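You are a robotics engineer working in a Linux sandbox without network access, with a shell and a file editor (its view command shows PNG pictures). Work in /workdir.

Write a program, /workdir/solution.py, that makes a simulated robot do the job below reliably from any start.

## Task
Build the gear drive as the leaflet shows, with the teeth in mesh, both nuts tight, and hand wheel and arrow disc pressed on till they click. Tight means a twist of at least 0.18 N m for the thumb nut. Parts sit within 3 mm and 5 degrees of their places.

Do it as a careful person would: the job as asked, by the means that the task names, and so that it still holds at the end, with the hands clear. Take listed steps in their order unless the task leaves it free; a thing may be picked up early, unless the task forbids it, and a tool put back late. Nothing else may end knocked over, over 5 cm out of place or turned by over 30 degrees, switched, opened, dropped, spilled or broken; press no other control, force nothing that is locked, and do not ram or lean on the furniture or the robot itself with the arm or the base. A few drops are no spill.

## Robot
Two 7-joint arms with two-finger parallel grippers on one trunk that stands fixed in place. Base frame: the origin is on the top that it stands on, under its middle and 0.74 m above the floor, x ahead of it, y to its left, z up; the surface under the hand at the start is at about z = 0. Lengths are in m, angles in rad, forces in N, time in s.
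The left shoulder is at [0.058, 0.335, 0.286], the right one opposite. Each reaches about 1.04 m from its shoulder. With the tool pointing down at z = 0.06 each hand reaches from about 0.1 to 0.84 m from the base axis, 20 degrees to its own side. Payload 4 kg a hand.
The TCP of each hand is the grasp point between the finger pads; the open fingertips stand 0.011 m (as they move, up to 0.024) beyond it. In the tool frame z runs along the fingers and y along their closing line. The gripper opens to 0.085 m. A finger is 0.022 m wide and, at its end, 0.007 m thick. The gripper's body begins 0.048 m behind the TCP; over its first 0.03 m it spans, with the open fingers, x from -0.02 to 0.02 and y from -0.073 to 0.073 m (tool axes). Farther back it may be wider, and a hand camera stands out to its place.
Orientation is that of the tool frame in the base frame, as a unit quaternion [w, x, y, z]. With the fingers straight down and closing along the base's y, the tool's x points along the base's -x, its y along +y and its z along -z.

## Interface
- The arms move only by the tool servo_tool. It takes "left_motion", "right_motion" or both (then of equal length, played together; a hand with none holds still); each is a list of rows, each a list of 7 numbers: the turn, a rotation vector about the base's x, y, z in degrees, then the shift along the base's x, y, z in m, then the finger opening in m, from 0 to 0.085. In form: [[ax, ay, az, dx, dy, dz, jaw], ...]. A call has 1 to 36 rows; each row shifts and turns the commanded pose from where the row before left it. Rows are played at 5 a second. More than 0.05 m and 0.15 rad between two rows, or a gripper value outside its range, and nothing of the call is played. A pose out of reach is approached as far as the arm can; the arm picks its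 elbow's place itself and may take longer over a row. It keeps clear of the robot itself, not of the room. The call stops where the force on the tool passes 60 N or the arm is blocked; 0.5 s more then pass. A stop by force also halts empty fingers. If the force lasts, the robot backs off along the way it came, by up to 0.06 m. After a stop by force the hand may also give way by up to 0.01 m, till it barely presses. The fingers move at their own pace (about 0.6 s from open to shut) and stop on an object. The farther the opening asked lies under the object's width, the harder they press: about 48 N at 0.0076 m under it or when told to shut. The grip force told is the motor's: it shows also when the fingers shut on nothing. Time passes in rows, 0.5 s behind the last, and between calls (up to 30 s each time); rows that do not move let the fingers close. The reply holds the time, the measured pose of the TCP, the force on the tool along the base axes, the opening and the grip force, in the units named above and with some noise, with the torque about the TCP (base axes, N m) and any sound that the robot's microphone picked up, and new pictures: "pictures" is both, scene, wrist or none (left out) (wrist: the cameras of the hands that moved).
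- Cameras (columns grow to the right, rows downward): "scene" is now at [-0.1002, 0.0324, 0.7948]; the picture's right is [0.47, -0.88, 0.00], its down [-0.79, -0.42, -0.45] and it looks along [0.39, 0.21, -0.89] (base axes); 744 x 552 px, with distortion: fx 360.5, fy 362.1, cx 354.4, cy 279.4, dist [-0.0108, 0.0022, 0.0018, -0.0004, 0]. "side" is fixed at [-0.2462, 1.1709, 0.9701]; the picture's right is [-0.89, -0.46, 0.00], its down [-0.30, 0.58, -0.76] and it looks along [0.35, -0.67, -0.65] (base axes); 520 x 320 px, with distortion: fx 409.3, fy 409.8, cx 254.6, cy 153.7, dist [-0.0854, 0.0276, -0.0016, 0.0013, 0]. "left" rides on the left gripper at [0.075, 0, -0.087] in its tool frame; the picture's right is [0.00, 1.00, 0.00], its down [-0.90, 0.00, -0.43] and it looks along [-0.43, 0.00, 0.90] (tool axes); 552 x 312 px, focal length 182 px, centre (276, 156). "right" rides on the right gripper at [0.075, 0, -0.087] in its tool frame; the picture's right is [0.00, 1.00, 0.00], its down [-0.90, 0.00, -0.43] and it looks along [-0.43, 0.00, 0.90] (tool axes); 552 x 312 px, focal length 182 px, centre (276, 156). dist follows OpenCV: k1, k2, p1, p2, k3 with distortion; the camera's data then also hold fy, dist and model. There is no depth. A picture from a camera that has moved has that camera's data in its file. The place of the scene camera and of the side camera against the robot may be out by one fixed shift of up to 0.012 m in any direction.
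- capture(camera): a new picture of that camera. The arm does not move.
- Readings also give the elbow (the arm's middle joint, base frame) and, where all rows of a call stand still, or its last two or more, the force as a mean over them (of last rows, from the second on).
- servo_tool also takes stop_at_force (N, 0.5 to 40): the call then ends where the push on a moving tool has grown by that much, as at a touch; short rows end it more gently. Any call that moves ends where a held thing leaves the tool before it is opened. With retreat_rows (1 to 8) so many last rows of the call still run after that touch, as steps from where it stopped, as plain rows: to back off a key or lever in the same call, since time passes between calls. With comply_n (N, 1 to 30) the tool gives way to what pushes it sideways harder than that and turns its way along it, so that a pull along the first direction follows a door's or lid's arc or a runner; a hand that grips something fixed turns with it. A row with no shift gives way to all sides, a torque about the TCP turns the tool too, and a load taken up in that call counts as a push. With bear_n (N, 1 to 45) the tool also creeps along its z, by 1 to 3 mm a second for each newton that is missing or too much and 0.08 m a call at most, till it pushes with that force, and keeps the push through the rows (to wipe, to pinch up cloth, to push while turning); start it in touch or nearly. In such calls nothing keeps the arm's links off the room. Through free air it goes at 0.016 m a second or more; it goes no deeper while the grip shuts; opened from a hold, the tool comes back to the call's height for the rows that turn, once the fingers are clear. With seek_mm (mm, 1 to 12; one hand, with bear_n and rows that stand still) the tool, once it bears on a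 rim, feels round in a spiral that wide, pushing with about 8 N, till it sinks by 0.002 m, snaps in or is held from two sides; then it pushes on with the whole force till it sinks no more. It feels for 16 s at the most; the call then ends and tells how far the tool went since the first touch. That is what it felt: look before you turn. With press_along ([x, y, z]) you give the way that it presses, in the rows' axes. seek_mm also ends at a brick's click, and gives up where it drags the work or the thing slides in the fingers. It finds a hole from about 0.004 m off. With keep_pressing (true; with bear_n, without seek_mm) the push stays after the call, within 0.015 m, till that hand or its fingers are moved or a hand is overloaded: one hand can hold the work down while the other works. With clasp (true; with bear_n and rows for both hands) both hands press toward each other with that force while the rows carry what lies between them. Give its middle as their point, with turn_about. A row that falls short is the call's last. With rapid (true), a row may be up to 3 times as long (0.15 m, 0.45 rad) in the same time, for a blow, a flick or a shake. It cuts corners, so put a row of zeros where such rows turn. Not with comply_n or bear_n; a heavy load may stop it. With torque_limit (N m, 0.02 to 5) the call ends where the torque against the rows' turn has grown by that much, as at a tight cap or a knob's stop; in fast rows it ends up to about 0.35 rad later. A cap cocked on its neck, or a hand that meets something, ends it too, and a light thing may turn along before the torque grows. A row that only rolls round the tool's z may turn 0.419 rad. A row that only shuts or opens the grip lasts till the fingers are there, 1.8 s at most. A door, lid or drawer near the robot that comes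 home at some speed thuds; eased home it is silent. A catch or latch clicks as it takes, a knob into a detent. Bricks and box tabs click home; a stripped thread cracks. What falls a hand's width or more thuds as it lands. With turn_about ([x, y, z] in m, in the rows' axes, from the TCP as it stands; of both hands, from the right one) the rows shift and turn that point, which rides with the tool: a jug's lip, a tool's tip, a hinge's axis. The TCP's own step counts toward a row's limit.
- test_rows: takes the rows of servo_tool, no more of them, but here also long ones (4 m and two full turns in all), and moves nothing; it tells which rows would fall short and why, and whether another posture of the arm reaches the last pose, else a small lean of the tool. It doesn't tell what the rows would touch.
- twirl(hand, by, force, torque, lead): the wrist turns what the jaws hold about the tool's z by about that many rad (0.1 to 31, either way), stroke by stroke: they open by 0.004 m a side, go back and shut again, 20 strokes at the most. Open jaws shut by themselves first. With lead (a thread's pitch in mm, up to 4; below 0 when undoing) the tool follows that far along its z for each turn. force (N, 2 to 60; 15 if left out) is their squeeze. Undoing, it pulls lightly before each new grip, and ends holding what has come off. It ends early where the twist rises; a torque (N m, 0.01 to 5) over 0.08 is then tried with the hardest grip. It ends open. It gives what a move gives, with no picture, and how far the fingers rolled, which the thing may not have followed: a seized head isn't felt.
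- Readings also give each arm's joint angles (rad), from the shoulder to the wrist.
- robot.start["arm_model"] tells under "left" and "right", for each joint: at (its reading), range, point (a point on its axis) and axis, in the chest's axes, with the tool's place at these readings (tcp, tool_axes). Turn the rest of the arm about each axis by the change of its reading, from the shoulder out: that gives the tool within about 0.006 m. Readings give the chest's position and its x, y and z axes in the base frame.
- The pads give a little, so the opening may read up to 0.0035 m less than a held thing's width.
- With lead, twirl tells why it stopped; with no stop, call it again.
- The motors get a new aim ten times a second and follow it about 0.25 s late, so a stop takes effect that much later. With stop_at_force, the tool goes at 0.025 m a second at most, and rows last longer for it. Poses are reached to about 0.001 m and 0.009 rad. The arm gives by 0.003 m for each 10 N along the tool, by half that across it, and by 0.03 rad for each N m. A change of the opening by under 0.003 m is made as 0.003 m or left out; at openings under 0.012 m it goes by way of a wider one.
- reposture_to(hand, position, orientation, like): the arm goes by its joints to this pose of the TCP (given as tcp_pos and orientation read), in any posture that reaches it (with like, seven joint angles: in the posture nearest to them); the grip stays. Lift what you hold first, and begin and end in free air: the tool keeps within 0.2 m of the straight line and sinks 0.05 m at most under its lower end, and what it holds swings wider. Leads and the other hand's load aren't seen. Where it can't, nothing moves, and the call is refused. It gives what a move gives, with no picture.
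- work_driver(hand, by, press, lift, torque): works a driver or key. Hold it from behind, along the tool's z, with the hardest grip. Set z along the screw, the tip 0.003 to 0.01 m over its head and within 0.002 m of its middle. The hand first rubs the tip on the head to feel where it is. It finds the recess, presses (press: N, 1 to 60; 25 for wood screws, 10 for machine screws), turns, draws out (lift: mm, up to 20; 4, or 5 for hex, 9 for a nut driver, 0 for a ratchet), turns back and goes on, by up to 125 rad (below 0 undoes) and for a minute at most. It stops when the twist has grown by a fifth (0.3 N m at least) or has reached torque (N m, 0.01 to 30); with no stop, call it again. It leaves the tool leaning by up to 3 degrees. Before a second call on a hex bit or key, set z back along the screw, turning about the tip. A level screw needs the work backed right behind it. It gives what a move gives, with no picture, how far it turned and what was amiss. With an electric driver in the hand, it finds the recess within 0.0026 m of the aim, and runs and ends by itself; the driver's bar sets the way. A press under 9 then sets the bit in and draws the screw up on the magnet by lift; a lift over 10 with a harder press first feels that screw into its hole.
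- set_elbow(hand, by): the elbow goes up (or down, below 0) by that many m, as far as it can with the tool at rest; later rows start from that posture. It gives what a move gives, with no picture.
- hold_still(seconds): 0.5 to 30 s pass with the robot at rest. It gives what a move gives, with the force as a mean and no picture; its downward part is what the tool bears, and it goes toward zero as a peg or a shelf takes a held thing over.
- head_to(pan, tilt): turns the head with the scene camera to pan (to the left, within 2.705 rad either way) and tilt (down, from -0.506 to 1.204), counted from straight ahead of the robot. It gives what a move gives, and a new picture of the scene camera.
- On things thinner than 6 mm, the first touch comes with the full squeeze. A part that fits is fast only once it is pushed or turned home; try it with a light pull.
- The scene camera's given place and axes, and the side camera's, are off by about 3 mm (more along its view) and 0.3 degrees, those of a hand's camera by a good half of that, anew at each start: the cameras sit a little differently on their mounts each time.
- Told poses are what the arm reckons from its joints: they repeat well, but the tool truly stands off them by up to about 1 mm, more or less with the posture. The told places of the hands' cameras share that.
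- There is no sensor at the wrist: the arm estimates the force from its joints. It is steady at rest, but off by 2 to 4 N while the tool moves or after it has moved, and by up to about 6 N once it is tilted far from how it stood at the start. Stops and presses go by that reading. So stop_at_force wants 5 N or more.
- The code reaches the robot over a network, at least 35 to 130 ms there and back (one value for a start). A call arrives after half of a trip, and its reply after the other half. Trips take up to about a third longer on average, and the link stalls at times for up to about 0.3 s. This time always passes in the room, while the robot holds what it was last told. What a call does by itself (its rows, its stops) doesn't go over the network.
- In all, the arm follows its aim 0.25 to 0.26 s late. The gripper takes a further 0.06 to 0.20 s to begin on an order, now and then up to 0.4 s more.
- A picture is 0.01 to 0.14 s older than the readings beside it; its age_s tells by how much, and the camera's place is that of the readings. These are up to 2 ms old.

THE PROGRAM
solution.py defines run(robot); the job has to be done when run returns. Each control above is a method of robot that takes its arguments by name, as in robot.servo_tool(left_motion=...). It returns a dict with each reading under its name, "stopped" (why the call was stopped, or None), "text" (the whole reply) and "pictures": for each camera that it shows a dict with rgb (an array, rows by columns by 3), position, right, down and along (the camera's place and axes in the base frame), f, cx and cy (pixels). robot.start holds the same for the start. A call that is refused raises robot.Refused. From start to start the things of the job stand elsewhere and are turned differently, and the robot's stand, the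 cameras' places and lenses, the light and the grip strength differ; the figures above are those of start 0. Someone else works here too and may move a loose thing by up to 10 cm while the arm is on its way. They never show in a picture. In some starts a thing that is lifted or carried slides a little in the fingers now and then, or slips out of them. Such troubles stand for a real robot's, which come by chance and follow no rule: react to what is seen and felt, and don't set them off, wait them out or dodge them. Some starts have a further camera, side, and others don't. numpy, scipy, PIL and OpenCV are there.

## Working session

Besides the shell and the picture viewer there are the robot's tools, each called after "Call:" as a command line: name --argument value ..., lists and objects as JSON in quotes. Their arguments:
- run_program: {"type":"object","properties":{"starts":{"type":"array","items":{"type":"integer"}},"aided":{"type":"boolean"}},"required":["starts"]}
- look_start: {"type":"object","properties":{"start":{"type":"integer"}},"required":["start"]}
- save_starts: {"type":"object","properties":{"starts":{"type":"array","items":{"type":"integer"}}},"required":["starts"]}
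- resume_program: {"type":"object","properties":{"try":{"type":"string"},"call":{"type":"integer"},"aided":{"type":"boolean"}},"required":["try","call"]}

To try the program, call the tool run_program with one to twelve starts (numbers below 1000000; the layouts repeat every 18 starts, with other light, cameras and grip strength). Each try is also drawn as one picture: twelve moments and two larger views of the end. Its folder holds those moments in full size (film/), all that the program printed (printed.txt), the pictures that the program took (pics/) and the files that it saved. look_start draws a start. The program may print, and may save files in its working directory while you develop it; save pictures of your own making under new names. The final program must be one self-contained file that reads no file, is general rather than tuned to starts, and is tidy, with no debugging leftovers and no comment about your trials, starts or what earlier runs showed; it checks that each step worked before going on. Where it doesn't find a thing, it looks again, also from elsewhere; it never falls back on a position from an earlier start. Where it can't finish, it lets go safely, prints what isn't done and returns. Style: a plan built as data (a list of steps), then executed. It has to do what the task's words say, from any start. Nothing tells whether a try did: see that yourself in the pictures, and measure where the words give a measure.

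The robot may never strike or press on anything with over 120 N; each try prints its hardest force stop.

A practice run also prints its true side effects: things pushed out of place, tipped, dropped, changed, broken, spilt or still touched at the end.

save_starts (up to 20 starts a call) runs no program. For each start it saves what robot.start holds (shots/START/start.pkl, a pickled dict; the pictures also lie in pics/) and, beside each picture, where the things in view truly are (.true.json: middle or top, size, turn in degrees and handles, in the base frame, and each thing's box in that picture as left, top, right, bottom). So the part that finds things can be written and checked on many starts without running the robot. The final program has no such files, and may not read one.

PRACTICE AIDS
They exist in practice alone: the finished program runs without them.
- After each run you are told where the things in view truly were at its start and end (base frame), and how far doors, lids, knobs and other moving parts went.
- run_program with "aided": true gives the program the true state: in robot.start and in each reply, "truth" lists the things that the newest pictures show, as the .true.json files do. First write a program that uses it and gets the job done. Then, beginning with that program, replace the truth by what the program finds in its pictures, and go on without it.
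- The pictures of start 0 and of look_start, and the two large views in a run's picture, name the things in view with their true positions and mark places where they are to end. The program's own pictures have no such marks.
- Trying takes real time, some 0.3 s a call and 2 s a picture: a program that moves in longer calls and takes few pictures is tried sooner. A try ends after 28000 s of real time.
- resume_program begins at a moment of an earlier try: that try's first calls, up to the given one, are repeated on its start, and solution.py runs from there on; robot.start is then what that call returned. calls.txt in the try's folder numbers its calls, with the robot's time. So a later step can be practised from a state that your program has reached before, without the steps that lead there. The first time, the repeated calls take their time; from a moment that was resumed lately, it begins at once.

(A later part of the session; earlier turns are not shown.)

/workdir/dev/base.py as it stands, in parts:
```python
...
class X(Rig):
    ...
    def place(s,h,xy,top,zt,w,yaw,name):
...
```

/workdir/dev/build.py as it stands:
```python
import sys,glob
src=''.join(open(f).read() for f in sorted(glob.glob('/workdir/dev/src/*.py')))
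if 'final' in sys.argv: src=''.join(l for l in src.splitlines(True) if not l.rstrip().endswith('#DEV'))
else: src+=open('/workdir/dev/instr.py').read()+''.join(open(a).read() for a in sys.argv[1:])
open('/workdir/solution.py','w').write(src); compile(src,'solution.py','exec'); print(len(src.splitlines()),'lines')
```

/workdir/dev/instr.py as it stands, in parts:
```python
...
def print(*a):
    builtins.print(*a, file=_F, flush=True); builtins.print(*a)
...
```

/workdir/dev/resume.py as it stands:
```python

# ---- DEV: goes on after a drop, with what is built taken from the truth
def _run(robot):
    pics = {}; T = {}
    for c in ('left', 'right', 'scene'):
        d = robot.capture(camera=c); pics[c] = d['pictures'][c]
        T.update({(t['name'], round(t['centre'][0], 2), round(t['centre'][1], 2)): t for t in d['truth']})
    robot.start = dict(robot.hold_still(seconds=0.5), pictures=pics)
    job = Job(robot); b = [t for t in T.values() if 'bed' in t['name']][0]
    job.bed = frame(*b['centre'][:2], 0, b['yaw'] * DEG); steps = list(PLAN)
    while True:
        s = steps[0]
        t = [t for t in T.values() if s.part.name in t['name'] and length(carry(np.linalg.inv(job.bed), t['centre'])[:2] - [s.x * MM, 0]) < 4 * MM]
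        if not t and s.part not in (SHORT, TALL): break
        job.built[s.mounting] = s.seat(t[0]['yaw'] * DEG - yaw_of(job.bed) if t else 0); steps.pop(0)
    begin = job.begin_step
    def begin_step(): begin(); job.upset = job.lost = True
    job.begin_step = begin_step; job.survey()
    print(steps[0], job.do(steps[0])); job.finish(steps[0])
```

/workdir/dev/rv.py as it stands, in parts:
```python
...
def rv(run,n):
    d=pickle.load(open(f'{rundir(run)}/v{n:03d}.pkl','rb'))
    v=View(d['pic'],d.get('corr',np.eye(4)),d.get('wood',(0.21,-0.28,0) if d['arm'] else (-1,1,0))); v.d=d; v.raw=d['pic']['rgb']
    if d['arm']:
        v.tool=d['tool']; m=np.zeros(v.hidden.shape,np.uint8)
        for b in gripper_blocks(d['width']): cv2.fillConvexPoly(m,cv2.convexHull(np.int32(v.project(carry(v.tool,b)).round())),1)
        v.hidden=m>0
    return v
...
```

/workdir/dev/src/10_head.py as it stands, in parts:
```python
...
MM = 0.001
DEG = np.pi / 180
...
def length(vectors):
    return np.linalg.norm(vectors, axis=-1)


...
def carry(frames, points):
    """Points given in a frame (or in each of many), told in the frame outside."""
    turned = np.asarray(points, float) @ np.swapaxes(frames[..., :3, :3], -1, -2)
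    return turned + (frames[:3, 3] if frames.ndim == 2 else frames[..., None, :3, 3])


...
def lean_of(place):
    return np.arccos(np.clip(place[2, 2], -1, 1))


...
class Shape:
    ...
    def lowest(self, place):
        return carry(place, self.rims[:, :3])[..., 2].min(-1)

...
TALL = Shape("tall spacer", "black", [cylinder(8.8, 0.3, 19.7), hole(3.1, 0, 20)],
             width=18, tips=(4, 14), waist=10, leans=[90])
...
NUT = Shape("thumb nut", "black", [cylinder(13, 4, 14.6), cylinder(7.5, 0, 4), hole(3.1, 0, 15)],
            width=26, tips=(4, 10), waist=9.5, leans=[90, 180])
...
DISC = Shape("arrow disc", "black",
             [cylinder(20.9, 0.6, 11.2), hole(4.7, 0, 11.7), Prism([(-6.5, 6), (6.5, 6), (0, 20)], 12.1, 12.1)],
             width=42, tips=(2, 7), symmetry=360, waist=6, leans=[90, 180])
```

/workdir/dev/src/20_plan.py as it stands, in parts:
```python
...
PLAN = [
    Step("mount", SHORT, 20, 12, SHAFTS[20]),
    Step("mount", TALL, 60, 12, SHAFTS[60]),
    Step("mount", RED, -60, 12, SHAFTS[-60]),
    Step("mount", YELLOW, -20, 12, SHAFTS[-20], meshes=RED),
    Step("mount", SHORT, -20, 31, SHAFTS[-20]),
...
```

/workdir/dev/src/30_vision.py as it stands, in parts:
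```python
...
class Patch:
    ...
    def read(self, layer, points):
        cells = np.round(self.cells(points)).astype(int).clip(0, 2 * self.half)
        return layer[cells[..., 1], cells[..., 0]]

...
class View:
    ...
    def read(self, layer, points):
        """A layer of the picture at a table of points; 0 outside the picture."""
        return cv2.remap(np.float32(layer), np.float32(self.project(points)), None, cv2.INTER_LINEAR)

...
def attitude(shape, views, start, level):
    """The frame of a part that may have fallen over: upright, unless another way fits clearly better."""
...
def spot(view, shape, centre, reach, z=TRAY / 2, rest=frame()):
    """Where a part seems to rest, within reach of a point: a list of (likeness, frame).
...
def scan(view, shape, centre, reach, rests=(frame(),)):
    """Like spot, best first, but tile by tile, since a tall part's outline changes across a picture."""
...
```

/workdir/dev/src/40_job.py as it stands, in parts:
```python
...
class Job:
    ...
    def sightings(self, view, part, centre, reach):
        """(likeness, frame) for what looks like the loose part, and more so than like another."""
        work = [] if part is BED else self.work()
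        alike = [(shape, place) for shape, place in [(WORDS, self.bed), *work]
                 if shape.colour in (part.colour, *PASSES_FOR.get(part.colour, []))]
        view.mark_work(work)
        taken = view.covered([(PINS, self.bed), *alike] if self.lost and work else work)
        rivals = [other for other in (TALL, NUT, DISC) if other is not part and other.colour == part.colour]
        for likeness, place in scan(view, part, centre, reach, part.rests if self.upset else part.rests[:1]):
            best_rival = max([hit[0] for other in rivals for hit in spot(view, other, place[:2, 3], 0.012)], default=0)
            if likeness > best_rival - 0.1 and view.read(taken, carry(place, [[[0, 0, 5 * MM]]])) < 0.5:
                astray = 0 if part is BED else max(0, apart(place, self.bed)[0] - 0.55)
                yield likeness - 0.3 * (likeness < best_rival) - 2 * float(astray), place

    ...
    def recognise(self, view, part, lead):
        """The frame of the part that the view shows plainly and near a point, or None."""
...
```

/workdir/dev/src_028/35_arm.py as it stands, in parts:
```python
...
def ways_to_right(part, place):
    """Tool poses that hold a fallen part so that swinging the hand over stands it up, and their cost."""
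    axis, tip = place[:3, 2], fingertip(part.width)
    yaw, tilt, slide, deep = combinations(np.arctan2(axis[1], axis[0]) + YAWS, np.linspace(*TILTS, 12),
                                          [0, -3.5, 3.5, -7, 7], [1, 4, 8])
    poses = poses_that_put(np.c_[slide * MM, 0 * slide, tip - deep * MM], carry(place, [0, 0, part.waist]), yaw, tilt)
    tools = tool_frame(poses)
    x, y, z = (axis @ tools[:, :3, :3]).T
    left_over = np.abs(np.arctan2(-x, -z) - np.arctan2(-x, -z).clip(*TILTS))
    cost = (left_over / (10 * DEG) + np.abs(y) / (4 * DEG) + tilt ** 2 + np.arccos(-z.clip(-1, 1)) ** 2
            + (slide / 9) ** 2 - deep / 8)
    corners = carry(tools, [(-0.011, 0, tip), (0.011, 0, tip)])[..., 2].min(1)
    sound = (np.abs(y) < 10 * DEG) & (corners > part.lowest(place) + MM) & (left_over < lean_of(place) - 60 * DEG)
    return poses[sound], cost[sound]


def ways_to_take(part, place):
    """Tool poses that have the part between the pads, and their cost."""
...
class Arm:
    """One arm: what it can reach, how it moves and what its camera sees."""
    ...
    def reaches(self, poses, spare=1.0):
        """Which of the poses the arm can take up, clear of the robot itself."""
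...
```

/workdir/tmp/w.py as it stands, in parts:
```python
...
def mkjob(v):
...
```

View /workdir/tmp/a.png

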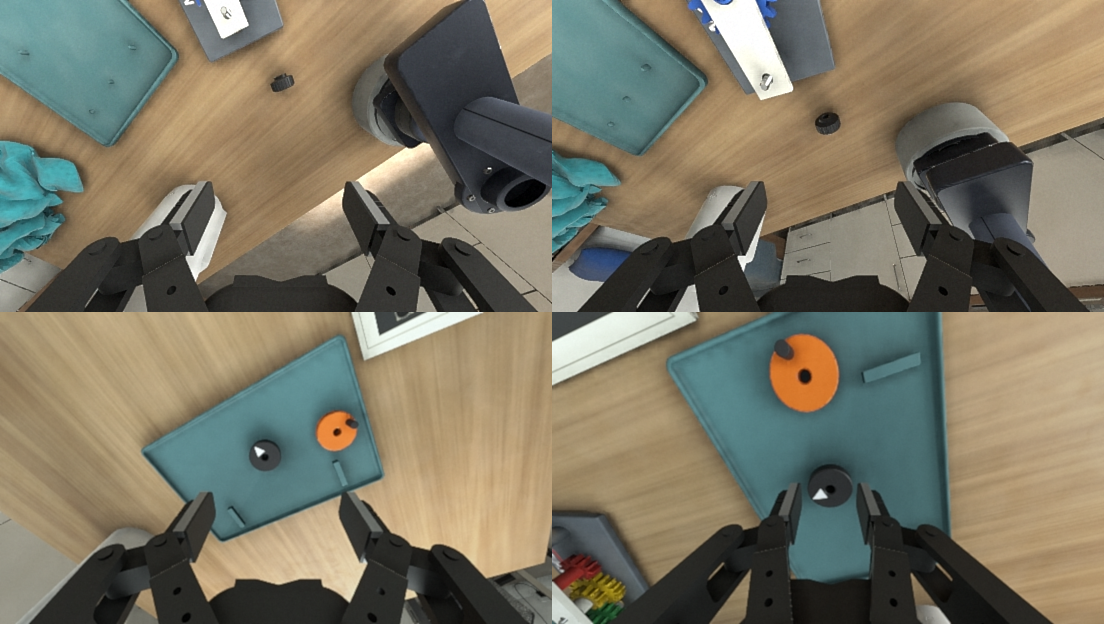

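```bash
cd /workdir && python - <<'EOF'
import sys; sys.path.insert(0,'dev'); from ed import *
sub('''            + (slide / 9) ** 2 - deep / 8)
''','''            + (slide / 9) ** 2 - deep / 8)
    cost += 10 * (left_over > lean_of(place) - 60 * DEG)    # these only serve to move it to a better spot
''')
sub(' & (corners > part.lowest(place) + MM) & (left_over < lean_of(place) - 60 * DEG)',' & (corners > part.lowest(place) + MM)')
sub('''            best_rival = max([hit[0] for other in rivals for hit in spot(view, other, place[:2, 3], 0.012)], default=0)
''','''            middle = carry(place, [0, 0, part.height / 2])[:2]
            best_rival = max([score for other in rivals for score, at in spot(view, other, middle, 0.02)
                              if length(at[:2, 3] - middle) < max(0.016, other.radius)], default=0)
''')
EOF
cat > tmp/a.py <<'EOF'
exec(open('tmp/w.py').read().split("if __name")[0])
vs=[rv('032_start316',97),rv('032_start316',98)]; job,loose=mkjob(vs[0]); part=NUT
pl=job.recognise(vs[0],part,np.array([0.107,0.09,0.01])); p=attitude(part,vs,pl,0); print(p)
for side in (1,-1):
    a=Arm.__new__(Arm); a.load=None; a.shoulder=np.array([0.06,0.33*side,0.286])
    P,c=ways_to_take(part,p)
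    for spare in (1,0):
        ok=a.reaches(P,spare); print(side,spare,sorted({tuple(np.int32(q[3:]/DEG).tolist()) for q in P[ok]}), c[ok].min(initial=99))
v=rv('032_start316',129); job,_=mkjob(v); print(job.recognise(v,NUT,np.array([0.35,-0.277,0])))
EOF
python tmp/a.py; python dev/build.py dev/resume.py; sed -n 438,440p runs/032_start316/calls.txt
```

```text
[[-0.01 -0.36 -0.93  0.11]
 [ 0.   -0.93  0.36  0.09]
 [-1.   -0.    0.01  0.01]
 [ 0.    0.    0.    1.  ]]
1 1 [(158, 4), (158, 14), (158, 24), (158, 35), (158, 45), (338, -15), (338, -5)] 4.810555572715737
1 0 [(158, 4), (158, 14), (158, 24), (158, 35), (158, 45), (338, -55), (338, -45), (338, -35), (338, -25), (338, -15), (338, -5)] 4.659321004814502
-1 1 [(158, 4), (158, 14), (158, 24), (158, 35), (158, 45), (338, -45), (338, -35), (338, -25), (338, -15), (338, -5)] 4.810555572715737
-1 0 [(158, -15), (158, -5), (158, 4), (158, 14), (158, 24), (158, 35), (158, 45), (338, -65), (338, -55), (338, -45), (338, -35), (338, -25), (338, -15), (338, -5), (338, 4), (338, 14)] 1.69207654966555
None
1762 lines
438 858.7 s servo_tool
439 858.7 s capture
440 858.9 s test_rows
```

```bash
cd /workdir && awk '/#### DROP/{b=""} {b=b"\n"$0} END{print b}' runs/032_start316/log.txt | grep -v attitude | cut -c1-330 | sed -n 8,44p
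```

```text
[  874 c444 p94]    at right [262.4 114.2 137.6] [108.   0.] cost 0.14 room 0.035
[  874 c445 p95]    near []
[  880 c447 p95]    at right [103.3 120.3 137.6] [137.5   0. ] cost 0.21 room 0.035
[  880 c448 p96]    near [(0.9, 114, 88, 15)]
[  886 c450 p96]    at right [ 66.  133.2 153. ] [137.5   0. ] cost 0.13 room 0.035
[  886 c451 p97]    near [(0.46, 99, 93, 15)]
[  892 c453 p97]    at right [117.6  79.5 120. ] [144.  20.] cost 0.82 room 0.035
[  892 c454 p98]    another way
[  907 c459 p98]    at left [ 53.1 116.2 150.8] [155.5   0. ] cost 1.01 room 0.035
[  907 c460 p99]    near [(0.47, 99, 93, 15)]
[  912 c462 p99]    at left [121.  88. 120.] [162.  20.] cost 0.82 room 0.035
[  912 c463 p100]    another way
[  927 c468 p100]    at right [ 65.2 133.7 150. ] [137.5   0. ] cost 0.21 room 0.035
[  927 c469 p101]    near [(0.44, 98, 94, 15)]
[  932 c471 p101]    at right [117.4  81.6 120. ] [144.  20.] cost 0.82 room 0.035
[  932 c472 p102]    another way
[  940 c475 p102]    unwinding right [-2.101, 0.597, -1.443, 1.623, 0.592, 1.459, -0.614]
[  951 c478 p102]    at left [ 53.1 116.6 150.3] [155.5   0. ] cost 1.01 room 0.035
[  951 c479 p103]    near [(0.47, 99, 94, 15)]
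[  956 c481 p103]    at left [120.2  86.9 120. ] [162.  20.] cost 0.82 room 0.035
[  956 c482 p104]    another way
[  972 c487 p104]    at right [ 64.5 133.7 149.1] [137.5   0. ] cost 0.21 room 0.035
[  972 c488 p105]    near []
[  972 c488 p105]    hits 0.6 [(0.94, 158, -281), (0.94, 217, -276), (0.93, 215, -274), (0.89, 158, -274), (0.88, 158, -274)]
[  972 c488 p105]    hits 0.6 [(0.96, 216, -282), (0.96, 221, -280), (0.96, 162, -275), (0.95, 220, -274), (0.95, 220, -277)]
[ 1015 c492 p105]    at left [240.5 -12.6 152.7] [275.   0.] cost 0.20 room 0.035
[ 1015 c493 p106]    near [(0.94, 116, 88, 15), (0.52, 105, 92, 2)]
[ 1031 c497 p106]    at right [121.6  20.7 153. ] [275.   0.] cost 0.57 room 0.035
[ 1031 c498 p107]    near [(0.49, 114, 87, 15), (0.53, 197, 51, 15)]
[ 1037 c500 p107]    at right [120.6 108.3 120. ] [252.  20.] cost 0.86 room 0.035
[ 1037 c501 p108]    another way
mount the thumb nut at +110 mm: no arm can bring the thumb nut to its place
[ 1039 c502 p108] == mount the thumb nut at +110 mm
[ 1052 c506 p108]    at left [288.  -17.4 137.3] [275.   0.] cost 0.20 room 0.035
[ 1052 c507 p109]    near []
[ 1063 c509 p109]    at left [155.4 141.1 151.1] [412.5   0. ] cost 0.49 room 0.035
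[ 1063 c510 p110]    near [(0.52, 207, 68, 15)]
```

```bash
cd /workdir && cat > tmp/a.py <<'EOF'
exec(open('tmp/w.py').read().split("if __name")[0]); from show import classes
for n in (101,105):
    v=rv('032_start316',n); job,_=mkjob(v); c=np.array([0.112,0.088,0.01])
    print(n,v.wood,[(round(s,2),np.int32(p[:3,3]/MM).tolist()) for s,p in scan(v,NUT,c,0.13,NUT.rests)][:5])
    print('  rivals',[[(round(s,2),np.int32(p[:2,3]/MM).tolist()) for s,p in spot(v,o,c,0.02)] for o in (TALL,DISC)])
    print('  ',[(round(s,2),np.int32(p[:3,3]/MM).tolist()) for s,p in job.sightings(v,NUT,c,0.13)])
EOF
python tmp/a.py
```

```text
101 [ 0.17 -0.27  4.91] [(0.79, [115, 87, 15]), (0.74, [98, 93, 15]), (0.59, [104, 90, 17]), (0.58, [105, 92, 17]), (0.56, [105, 92, 2])]
  rivals [[(0.85, [108, 92])], []]
   [(0.49, [115, 87, 15]), (0.07, [34, -12, 15])]
105 [ 0.17 -0.28  4.83] [(0.8, [115, 87, 15]), (0.74, [98, 93, 15]), (0.6, [104, 90, 17]), (0.58, [105, 92, 17]), (0.58, [105, 90, 2])]
  rivals [[(0.87, [108, 92])], []]
   [(0.5, [115, 87, 15]), (0.09, [34, -10, 15]), (0.03, [40, -16, 17]), (0.02, [41, -15, 2])]
```

Call:
resume_program --try "032_start316" --call 439 --aided true

```text
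start 316: the program ran to its end; ended at 1130 s after 166 calls; force stops 0; side effects: none; picture: runs/033_start316/film.png
truly, at the start (base frame, m): gear drive bed middle [0.283, 0.049, 0.031], turned 159.0 degrees; red pinion middle [0.415, 0.28, 0.03], turned -90.0 degrees; yellow double gear middle [0.33, 0.2, 0.015], turned -90.0 degrees; green double gear middle [0.325, 0.282, 0.015], turned -90.0 degrees; blue gear middle [0.415, 0.202, 0.02], turned -90.0 degrees; short spacer middle [0.154, 0.296, 0.005], turned 41.0 degrees; short spacer middle [0.195, 0.318, 0.005], turned 48.0 degrees; tall spacer middle [0.106, 0.234, 0.01], turned 170.0 degrees; bridge bar middle [0.345, -0.346, 0.016], turned 0.0 degrees; thumb nut middle [0.162, -0.277, 0.008], turned -1.0 degrees; thumb nut middle [0.22, -0.276, 0.013], turned -84.0 degrees; orange hand wheel middle [0.444, -0.288, 0.02], turned 18.0 degrees; black arrow disc middle [0.35, -0.277, 0.011], turned 14.0 degrees; gear tray middle [0.33, 0.24, 0.006], turned -90.0 degrees; gear drive leaflet middle [0.595, -0.02, 0.133], turned -90.0 degrees; fittings tray middle [0.345, -0.29, 0.007], turned -90.0 degrees
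truly, at the end (base frame, m): gear drive bed middle [0.283, 0.05, 0.031], turned 159.0 degrees; red pinion middle [0.34, 0.029, 0.037], turned -93.0 degrees; yellow double gear middle [0.302, 0.043, 0.022], turned -69.0 degrees; green double gear middle [0.265, 0.057, 0.032], turned 133.0 degrees; blue gear middle [0.227, 0.071, 0.047], turned -77.0 degrees; tall spacer middle [0.227, 0.071, 0.022], turned 168.0 degrees; bridge bar middle [0.284, 0.05, 0.046], turned -21.0 degrees; thumb nut middle [0.18, 0.089, 0.062], turned 11.0 degrees; thumb nut middle [0.386, 0.011, 0.056], turned -47.0 degrees; orange hand wheel middle [0.444, -0.288, 0.02], turned 18.0 degrees; black arrow disc middle [0.35, -0.277, 0.011], turned 14.0 degrees; teal t-shirt middle [0.292, 0.538, 0.044], its own corners (two of the hem, then the upper outer ends) [[0.198, 0.53, 0.003], [0.302, 0.556, 0.002], [0.211, 0.409, 0.012], [0.223, 0.597, 0.001]], the middle of its top edge [0.402, 0.506, 0.005], 12% lying open
mount the thumb nut at +110 mm: the thumb nut does not go down
mount the thumb nut at +110 mm True
```

```bash
cd /workdir && python - <<'EOF'
import sys; sys.path.insert(0,'dev'); from ed import *
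sub('''        rivals = [other for other in (TALL, NUT, DISC) if other is not part and other.colour == part.colour]
''','''        rivals = {step.part for step in PLAN if step.mounting not in self.built and step.part.colour == part.colour}
''')
sub('for other in rivals for score','for other in rivals - {part} for score')
EOF
grep -E "####|vs truth|^mount|attitude|grip |another|drawn|lowered|inspect|resting" runs/033_start316/log.txt | cut -c1-130 | awk '!/lowered|grip check/ || ++n<8' | awk '!/vs truth/ || ++m<9'
```

```text
[  921 c27 p11]    vs truth [ 0.5  1.2 -0.5] spin -0.4 lean 0/0 foot 0.0
[  932 c33 p13]    attitude 0 likeness 0.61 share 0.27 low 3.5
[  932 c33 p13]    attitude 90 likeness 0.88 share 0.62 low -0.2
[  932 c33 p13]    attitude 180 likeness 0.61 share 0.30 low 9.5
[  944 c37 p14]    vs truth [ 0.4  0.3 -0. ] spin 0.0 lean 90/90 foot 0.0
[  949 c40 p15]    grip [-9.   0.  14.3] [-8.4 -0.2 14.4] w 0.026 share 0.69
[  950 c41 p15]    another way
[  976 c55 p18]    attitude 1 likeness 0.95 share 0.89 low 0.1
[  976 c55 p18]    attitude 90 likeness 0.83 share 0.39 low -3.1
[  976 c55 p18]    attitude 179 likeness 0.97 share 0.54 low 3.1
[  976 c55 p18]    resting level 0.0 flat 0.87 free 0.89 lean 1.6 [-0.3  0.2  0.1]
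[  981 c59 p19]    resting level 0.0 flat 0.78 free 0.80 lean 1.8 [-0.1  0.3 -0.2]
[  981 c59 p19]    vs truth [-0.  -0.4 -0.8] spin 0.0 lean 0/0 foot 0.0
[  986 c62 p20]    grip [ 0.3  0.  27.9] [ 0.5 -0.8 27.9] w 0.026 share 0.71
[  992 c67 p21]    grip check [ 0.  -0.1  0. ] 0.0 w 0.026 share 0.76 slid [ 0.1 -0.1 -0.2] 0.78
[  992 c67 p21]    vs truth [-0.8 -0.4 -0.2] spin -0.0 lean 0/0 foot 0.072
[  995 c69 p21]    lowered gap 4.3 [0.1 0.8]
[  996 c70 p21]    lowered gap 4.6 [0.2 0.5]
[  997 c72 p22]    grip check [-0. -0. -0.] 0.0 w 0.026 share 0.78 slid [ 0.1 -0.  -0.2] 0.78
[  997 c72 p22]    vs truth [-0.7 -0.3 -0.5] spin 0.0 lean 0/0 foot 0.072
[ 1000 c74 p22]    lowered gap 5.4 [-1.1 -0.3]
[ 1001 c75 p22]    lowered gap 5.4 [-1.1 -0.3]
[ 1002 c77 p23]    grip check [ 0. -0. -0.] 0.0 w 0.026 share 0.76 slid [ 0.1 -0.  -0.2] 0.77
[ 1002 c77 p23]    vs truth [-0.3 -0.4 -0.3] spin -0.0 lean 0/0 foot 0.072
[ 1007 c82 p24]    vs truth [-0.8  0.1 -2.4] spin 0.0 lean 0/0 foot 0.073
[ 1012 c87 p25]    vs truth [-0.4 -0.9 -2.4] spin -0.0 lean 0/0 foot 0.073
mount the thumb nut at +110 mm: the thumb nut does not go down
[ 1099 c146 p38]    attitude 0 likeness 0.97 share 0.87 low -0.6
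[ 1099 c146 p38]    attitude 89 likeness 0.87 share 0.38 low -4.7
[ 1099 c146 p38]    attitude 179 likeness 0.97 share 0.55 low 2.8
[ 1099 c146 p38]    resting level 0.0 flat 0.87 free 0.87 lean 1.0 [-0.2  0.2 -0.2]
[ 1105 c150 p39]    resting level 0.0 flat 0.82 free 0.83 lean 0.5 [ 0.   0.  -0.1]
[ 1109 c153 p40]    grip [-0.4  0.  27.9] [-0.1  0.4 28. ] w 0.0256 share 0.74
[ 1121 c163 p42]    inspect [ 0.2  0.4 -0.5] 0.0 share 0.80 0.86
mount the thumb nut at +110 mm True
```

```bash
cd /workdir && grep -E "lowered|bed check|calibrated|vs truth" runs/033_start316/log.txt | cut -c1-100 | awk '/lowered/{if(++k%2==0) print; next} {print}' | head -40; echo; echo "first-try stats of lowering in 028/029/032:"; for r in runs/028_* runs/029_* runs/032_*; do awk '/== /{s=$0; sub(/.*== /,"",s)} /grip check/{n[s]++} END{for(k in n) if(n[k]>1) printf "%s x%d; ", k, n[k]}' $r/log.txt; done; echo
```

```text
[  921 c27 p11]    calibrated right [-2.9  0.9  2.7] [-0.  -0.1  0. ] share 0.61
[  921 c27 p11]    vs truth [ 0.5  1.2 -0.5] spin -0.4 lean 0/0 foot 0.0
[  944 c37 p14]    vs truth [ 0.4  0.3 -0. ] spin 0.0 lean 90/90 foot 0.0
[  981 c59 p19]    vs truth [-0.  -0.4 -0.8] spin 0.0 lean 0/0 foot 0.0
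[  992 c67 p21]    vs truth [-0.8 -0.4 -0.2] spin -0.0 lean 0/0 foot 0.072
[  992 c67 p21]    bed check [0.  0.4] -0.13 share 0.50
[  996 c70 p21]    lowered gap 4.6 [0.2 0.5]
[  997 c72 p22]    vs truth [-0.7 -0.3 -0.5] spin 0.0 lean 0/0 foot 0.072
[  997 c72 p22]    bed check [-1.3  0.3] -0.07 share 0.51
[ 1001 c75 p22]    lowered gap 5.4 [-1.1 -0.3]
[ 1002 c77 p23]    vs truth [-0.3 -0.4 -0.3] spin -0.0 lean 0/0 foot 0.072
[ 1002 c77 p23]    bed check [-0.2 -0. ] -0.04 share 0.58
[ 1006 c80 p23]    lowered gap 2.7 [1.3 1. ]
[ 1007 c82 p24]    vs truth [-0.8  0.1 -2.4] spin 0.0 lean 0/0 foot 0.073
[ 1007 c82 p24]    bed check [-0.8  0.2] -0.07 share 0.61
[ 1011 c85 p24]    lowered gap 4.0 [-0.5 -1.4]
[ 1012 c87 p25]    vs truth [-0.4 -0.9 -2.4] spin -0.0 lean 0/0 foot 0.073
[ 1012 c87 p25]    bed check [-0.2 -0.1] -0.04 share 0.58
[ 1016 c90 p25]    lowered gap 4.0 [-0.9  0.9]
[ 1017 c92 p26]    vs truth [-0.1 -0.5 -2. ] spin -0.0 lean 0/0 foot 0.073
[ 1017 c92 p26]    bed check [-0.4  0.1] 0.02 share 0.53
[ 1021 c95 p26]    lowered gap 4.2 [ 0.4 -1. ]
[ 1022 c97 p27]    vs truth [ 0.  -0.3 -2.1] spin -0.0 lean 0/0 foot 0.073
[ 1022 c97 p27]    bed check [-0.5  0. ] 0.01 share 0.62
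[ 1027 c100 p27]    lowered gap 2.8 [1.3 1.3]
[ 1028 c102 p28]    vs truth [-0.1 -0.4 -1.7] spin -0.0 lean 0/0 foot 0.072
[ 1028 c102 p28]    bed check [ 0.  -0.1] -0.06 share 0.64
[ 1032 c105 p28]    lowered gap 4.0 [-3.1  0. ]
[ 1033 c107 p29]    vs truth [-0.2 -0.3 -1.2] spin 0.0 lean 0/0 foot 0.073
[ 1033 c107 p29]    bed check [-0.   0.1] -0.08 share 0.67
[ 1037 c110 p29]    lowered gap 3.4 [2.2 0.4]
[ 1081 c137 p35]    calibrated left [-1.   1.5 -1.8] [-0.  0. -0.] share 0.49
[ 1081 c137 p35]    vs truth [ 0.7  1.1 -0.5] spin -0.3 lean 0/0 foot 0.0
[ 1105 c150 p39]    vs truth [ 0.6  0.6 -1. ] spin -0.0 lean 0/0 foot 0.0
[ 1115 c158 p41]    vs truth [1.1 0.2 0. ] spin -0.0 lean 0/0 foot 0.071
[ 1115 c158 p41]    bed check [-0.2 -0.3] 0.09 share 0.38
[ 1121 c163 p42]    vs truth [ 0.7 -0.2  0. ] spin -0.0 lean 0/0 foot 0.055

first-try stats of lowering in 028/029/032:
mount the green double gear at +20 mm x2; mount the thumb nut at -110 mm x2; mount the thumb nut at +110 mm x3; mount the blue gear at +60 mm x2; mount the short spacer at +20 mm x36; mount the bridge bar at +0 mm x2; mount the thumb nut at -110 mm x4; mount the thumb nut at +110 mm x2; mount the thumb nut at +110 mm x2; mount the green double gear at +20 mm x2; mount the bridge bar at +0 mm x2; mount the thumb nut at +110 mm x9; mount the green double gear at +20 mm x2; mount the thumb nut at -110 mm x2; 
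```

```bash
cd /workdir; ls; ls runs | tail -8; wc -l dev/src/*; cat dev/src/10_head.py dev/src/20_plan.py
```

```text
dev
log.txt
pics
runs
shots
solution.py
start0
tab.py
tmp
032_start317
032_start318
032_start319
032_start320
032_start321
032_start322
032_start323
033_start316
  251 dev/src/10_head.py
   49 dev/src/20_plan.py
  377 dev/src/30_vision.py
  324 dev/src/35_arm.py
  701 dev/src/40_job.py
 1702 total
"""Builds the gear drive of the leaflet: PLAN lists the steps and Job carries them out.

Lengths are in metres and angles in radians, except in the tables of the kit (millimetres).
A frame is a 4 x 4 matrix. A tool pose is (x, y, z, yaw, tilt): the fingers close across the
heading `yaw` and point down, swung toward that heading by `tilt`.
"""
import itertools
from contextlib import suppress
from dataclasses import dataclass

import cv2
import numpy as np
from scipy.spatial.transform import Rotation

MM = 0.001
DEG = np.pi / 180
TURN = 2 * np.pi


class Setback(Exception):
    """An attempt at a step did not work; the step may be tried again."""


class OutOfReach(Setback):
    """The arm has no way to any of the poses that would do."""


# ---------------------------------------------------------------- geometry

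def wrap(angle, period=TURN):
    return (angle + period / 2) % period - period / 2


def length(vectors):
    return np.linalg.norm(vectors, axis=-1)


def unit(vectors):
    return vectors / (length(vectors)[..., None] + 1e-12)


def frame(x=0.0, y=0.0, z=0.0, yaw=0.0, pitch=0.0):
    """The frame at a point, turned about z and then about its own y. Takes arrays too."""
    x, y, z, yaw, pitch = np.broadcast_arrays(x, y, z, yaw, pitch)
    cy, sy, cp, sp, o = np.cos(yaw), np.sin(yaw), np.cos(pitch), np.sin(pitch), 0.0 * x
    cells = [cy * cp, -sy, cy * sp, x, sy * cp, cy, sy * sp, y, -sp, o, cp, z, o, o, o, o + 1]
    return np.stack(cells, -1).reshape(x.shape + (4, 4))


def nudge(values):
    """The frame shifted by the first three values and turned by the rotation vector after them."""
    moved = frame(*values[:3])
    moved[:3, :3] = Rotation.from_rotvec(values[3:6]).as_matrix()
    return moved


def between(start, end, shares):
    """Frames on the straight way from one frame to another."""
    gap = within(start, end)
    values = np.r_[gap[:3, 3], Rotation.from_matrix(gap[:3, :3]).as_rotvec()]
    return np.array([start @ nudge(share * values) for share in shares])


def apart(one, other):
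    """The distance and the angle between two frames."""
    gap = within(one, other)
    return np.array([length(gap[:3, 3]), Rotation.from_matrix(gap[:3, :3]).magnitude()])


def carry(frames, points):
    """Points given in a frame (or in each of many), told in the frame outside."""
    turned = np.asarray(points, float) @ np.swapaxes(frames[..., :3, :3], -1, -2)
    return turned + (frames[:3, 3] if frames.ndim == 2 else frames[..., None, :3, 3])


def within(outer, inner):
    """The frame `inner` as seen from the frame `outer`."""
    return np.linalg.inv(outer) @ inner


def yaw_of(place):
    return np.arctan2(place[1, 0] - place[0, 1], place[0, 0] + place[1, 1])


def combinations(*choices):
    """Every way to choose one of each, as one array for each choice."""
    return np.array(list(itertools.product(*choices)), float).T


def lean_of(place):
    return np.arccos(np.clip(place[2, 2], -1, 1))


def has_fallen(place):
    return lean_of(place) > 45 * DEG


# ---------------------------------------------------------------- the kit

class Prism:
    """An upright prism over an outline; a clockwise outline is a hole, a flat one a marking."""

    def __init__(self, outline, low, high, radius=0.0):
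        self.outline = np.array(outline, float) * MM
        self.low, self.high, self.radius = low * MM, high * MM, radius * MM
        self.solid = high > low and cv2.contourArea(np.float32(outline), True) > 0

    def samples(self):
        """Points along the outline and the normals there, away from the material."""
        points, normals = [], []
        for a, b in zip(self.outline, np.roll(self.outline, -1, 0)):
            count = max(1, round(np.sqrt(length(b - a) / MM) * 3 - 3))
            for share in (np.arange(count) + 1) / (count + 1):
                points.append(a + share * (b - a))
                normals.append(unit(np.array([b[1] - a[1], a[0] - b[0]])))
        return np.array(points), np.array(normals)


def cylinder(radius, low, high, x=0.0, way=1):
    angles = way * np.linspace(0, TURN, 4 * round(4 + radius / 2), endpoint=False)
    return Prism(np.c_[x + radius * np.cos(angles), radius * np.sin(angles)], low, high, radius)


def hole(radius, low, high, x=0.0):
    return cylinder(radius, low, high, x, way=-1)


def box(x0, x1, y0, y1, low, high):
    return Prism([(x0, y0), (x1, y0), (x1, y1), (x0, y1)], low, high)


def toothed(teeth, low, high):
    """A gear wheel. On its x axis the small one has a tooth and the large one a gap."""
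    flank = [(-3.0, 1.9), (0.0, 1.6), (2.2, 0.6)]
    tooth = np.array([1.25 * teeth + r - 1j * w for r, w in flank]
                     + [1.25 * teeth + r + 1j * w for r, w in flank[::-1]])
    angles = (np.arange(teeth) + (0.5 if teeth == LARGE else 0)) * TURN / teeth
    outline = (np.exp(1j * angles)[:, None] * tooth).ravel()
    return Prism(np.c_[outline.real, outline.imag], low, high)


class Shape:
    """A part made of prisms, its origin in the middle of its foot."""

    CELL, BEVEL = 0.25 * MM, 0.6 * MM

    def __init__(self, name, colour, prisms, width=0, tips=(0, 0), symmetry=0, waist=0, leans=()):
        self.name, self.colour, self.prisms = name, colour, prisms
        self.width = width * MM                # where the fingers take it
        self.tips = np.array(tips) * MM        # lowest and highest place for the fingertips
        self.symmetry = symmetry * DEG         # the turn after which it looks alike; 0 if round
        self.waist = waist * MM                # where along its axis to take it if it has fallen over
        self.height = max(prism.high for prism in prisms)
        self.radius = max(length(prism.outline).max() for prism in prisms)
        self.top = self.relief((p, p.high if p.solid else p.low) for p in sorted(prisms, key=lambda p: p.high))
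        self.bottom = self.relief((p, p.low) for p in sorted(prisms, key=lambda p: -p.low))
        rims = []
        for prism in prisms:
            points, normals = prism.samples()
            one = np.ones(len(points))
            for z, other in sorted({(prism.low, prism.high), (prism.high, prism.low)}):
                inset = np.sign(other - z) * self.BEVEL if prism.solid and prism.radius else 0
                rims.append(np.c_[points, (z + inset) * one, normals, 0 * one, (other - z) * one])
        self.rims = np.vstack(rims)
        fallen = [frame(pitch=lean * DEG) @ frame(z=-self.height / 2) for lean in leans]
        self.rests = [frame()] + [frame(z=-self.lowest(way)) @ way for way in fallen]    # upright first

    def lowest(self, place):
        return carry(place, self.rims[:, :3])[..., 2].min(-1)

    def relief(self, layers):
        """A map of heights, painted with (prism, height) pairs one over the other."""
        heights = np.zeros((2 * int(self.radius / self.CELL) + 9,) * 2, np.float32)
        for prism, height in layers:
            cv2.fillPoly(heights, [np.int32(np.round(prism.outline / self.CELL)) + len(heights) // 2], height)
        return heights

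    def contains(self, points):
        cells = np.round(points[..., :2] / self.CELL).astype(int) + len(self.top) // 2
        column, row = np.moveaxis(cells.clip(0, len(self.top) - 1), -1, 0)
        return (self.bottom[row, column] < points[..., 2]) & (points[..., 2] < self.top[row, column])

    def edges(self, eye, focal):
        """The edge points that a camera at `eye` can make out, and the edges' directions there."""
        points, normals, wall = self.rims[:, :3], self.rims[:, 3:6], self.rims[:, 6]
        facing = (unit(eye - points) * normals).sum(1)
        wall_pixels = np.abs(wall) * facing * focal / length(eye - points)
        keep = np.where(wall * (eye[2] - points[:, 2]) > 0, facing > 0, (wall_pixels <= 0) | (wall_pixels > 3.5))
        points, normals = points[keep], normals[keep]
        ways = np.cross([0, 0, 1], normals)
        for prism in self.prisms:
            centre = prism.outline.mean(0)
            away = eye[:2] - centre
            if prism.solid and prism.radius and length(away) > prism.radius + 0.2 * abs(eye[2]):
                heights = np.arange(prism.low + 1.5 * MM, prism.high - MM, 2 * MM)
                for side in (-1, 1):
                    angle = np.arctan2(away[1], away[0]) + side * np.arccos(prism.radius / length(away))
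                    out = np.tile([np.cos(angle), np.sin(angle), 0], (len(heights), 1))
                    points = np.vstack([points, np.c_[centre + prism.radius * out[:, :2], heights]])
                    normals = np.vstack([normals, out])
                    ways = np.vstack([ways, 0 * out + [0, 0, 1]])
        steps = np.arange(1, 60, 1.5)[:, None, None] * MM
        hidden = self.contains(points + 0.5 * MM * normals + steps * unit(eye - points)).any(0)
        return points[~hidden], ways[~hidden]

    def faces(self, place):
        """The faces of the part standing at `place`: together they cover its silhouette."""
        for prism in self.prisms:
            if prism.solid:
                one = np.ones(len(prism.outline))
                low, high = (carry(place, np.c_[prism.outline, z * one]) for z in (prism.low, prism.high))
                yield np.stack([low, high])
                yield np.stack([low, high, np.roll(high, 1, 0), np.roll(low, 1, 0)], 1)


TRAY, RIM = 5 * MM, 13 * MM                        # heights of a tray's floor and of its rim
ON_WORK = 8 * MM                                   # a small part that lies higher is on the bed
SMALL, LARGE = 12, 20                              # numbers of teeth
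SHAFTS = {-60: 35.5, -20: 52, 20: 52, 60: 45.5}    # place along the bed: height
POSTS = (-110, 110)
LEAFLET, LEAN = (0.19, 0.21, 0.265), 30 * DEG      # its depth, half width and height; how it leans back

PINS = Shape("shafts and posts", "grey", [cylinder(2.8, 12, top, x) for x, top in SHAFTS.items()]
             + [cylinder(8, 10, 43, x) for x in POSTS] + [cylinder(2.8, 43, 61, x) for x in POSTS])
BED = Shape("bed", "grey", [box(-129.5, 129.5, -44.6, 44.6, 0, 9.5)]
            + [box(x - 23.5, x + 23.5, -29.7, -24.8, 10, 10) for x in (-60, 60)]
            + [cylinder(8, 10, 12, x) for x in SHAFTS] + PINS.prisms)
WORDS = Shape("TURN and SLOW", "white", [box(x - 25, x + 25, -44, -29, 9, 10) for x in (-60, 60)])
SHORT = Shape("short spacer", "white", [cylinder(9, 0, 10), hole(3.1, 0, 10)],
              width=18, tips=(1.5, 7.5), waist=5, leans=[90])
TALL = Shape("tall spacer", "black", [cylinder(8.8, 0.3, 19.7), hole(3.1, 0, 20)],
             width=18, tips=(4, 14), waist=10, leans=[90])
RED = Shape("red pinion", "red", [toothed(SMALL, 0, 9), hole(3.3, 0, 9), cylinder(7.5, 9, 40), cylinder(4.5, 40, 49)],
            width=15, tips=(17, 25), symmetry=30, waist=29, leans=[107])
YELLOW, GREEN = (Shape(colour + " double gear", colour, [toothed(LARGE, 0, 9), toothed(SMALL, 9, 19), hole(3.3, 0, 19)],
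                       width=54, tips=(1.5, 4), symmetry=90, waist=4.5, leans=[90, 180])
                 for colour in ("yellow", "green"))
BLUE = Shape("blue gear", "blue", [toothed(LARGE, 0, 9), hole(3.3, 0, 9), cylinder(7.5, 9, 20), cylinder(4.5, 20, 29)],
             width=54, tips=(1.5, 4), symmetry=18, waist=4.5, leans=[90, 138])
BAR = Shape("bridge bar", "white", [box(-123, 123, -13, 13, 0, 6)]
            + [hole(3.65, 0, 6, x) for x in (-110, -20, 20, 110)] + [hole(8, 0, 6, x) for x in (-60, 60)],
            width=26, tips=(-0.5, 1), symmetry=180)
NUT = Shape("thumb nut", "black", [cylinder(13, 4, 14.6), cylinder(7.5, 0, 4), hole(3.1, 0, 15)],
            width=26, tips=(4, 10), waist=9.5, leans=[90, 180])
WHEEL = Shape("hand wheel", "orange", [cylinder(24, 0, 12), hole(4.7, 0, 12), cylinder(4, 12, 30, 17)],
              width=48, tips=(2, 7), symmetry=360, waist=6, leans=[90, -154])
DISC = Shape("arrow disc", "black",
             [cylinder(20.9, 0.6, 11.2), hole(4.7, 0, 11.7), Prism([(-6.5, 6), (6.5, 6), (0, 20)], 12.1, 12.1)],
             width=42, tips=(2, 7), symmetry=360, waist=6, leans=[90, 180])


# ---------------------------------------------------------------- the plan

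@dataclass(frozen=True)
class Step:
    action: str             # the method of Job that does it
    part: Shape
    x: float                # the part's place along the bed, from TURN to SLOW
    z: float                # the height of its foot afterwards
    entry: float = 61       # the height of the tip of what it slides onto
    meshes: Shape = None    # the gear whose teeth it meets

    def seat(self, spin=0.0):
        """The part's frame in the bed's."""
        return frame(self.x * MM, 0, self.z * MM, spin)

    @property
    def mounting(self):
        """The step that puts this step's part on."""
        return next(step for step in PLAN if (step.part, step.x) == (self.part, self.x))

    def __str__(self):
        return f"{self.action} the {self.part.name} at {self.x:+} mm"


PLAN = [
    Step("mount", SHORT, 20, 12, SHAFTS[20]),
    Step("mount", TALL, 60, 12, SHAFTS[60]),
    Step("mount", RED, -60, 12, SHAFTS[-60]),
    Step("mount", YELLOW, -20, 12, SHAFTS[-20], meshes=RED),
    Step("mount", SHORT, -20, 31, SHAFTS[-20]),
    Step("mount", GREEN, 20, 22, SHAFTS[20], meshes=YELLOW),
    Step("mount", BLUE, 60, 32, SHAFTS[60], meshes=GREEN),
    Step("mount", BAR, 0, 43),
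    Step("mount", NUT, -110, 55),
    Step("tighten", NUT, -110, 49),
    Step("mount", NUT, 110, 55),
    Step("tighten", NUT, 110, 49),
    Step("mount", WHEEL, -60, 53.3),
    Step("press", WHEEL, -60, 52),
    Step("mount", DISC, 60, 53.3),
    Step("press", DISC, 60, 52),
]
PITCH = 1 * MM      # of the studs' thread
TIGHT = 0.27        # N m, half as much again as is asked
ATTEMPTS = 12       # at each step
GROPING = [(0, 0), (1.1, 0), (-1.1, 0), (0.55, 0.95), (0.55, -0.95), (-0.55, 0.95), (-0.55, -0.95),
           (2.1, 0), (-2.1, 0)]     # mm, where to try in turn if a part does not go on
```

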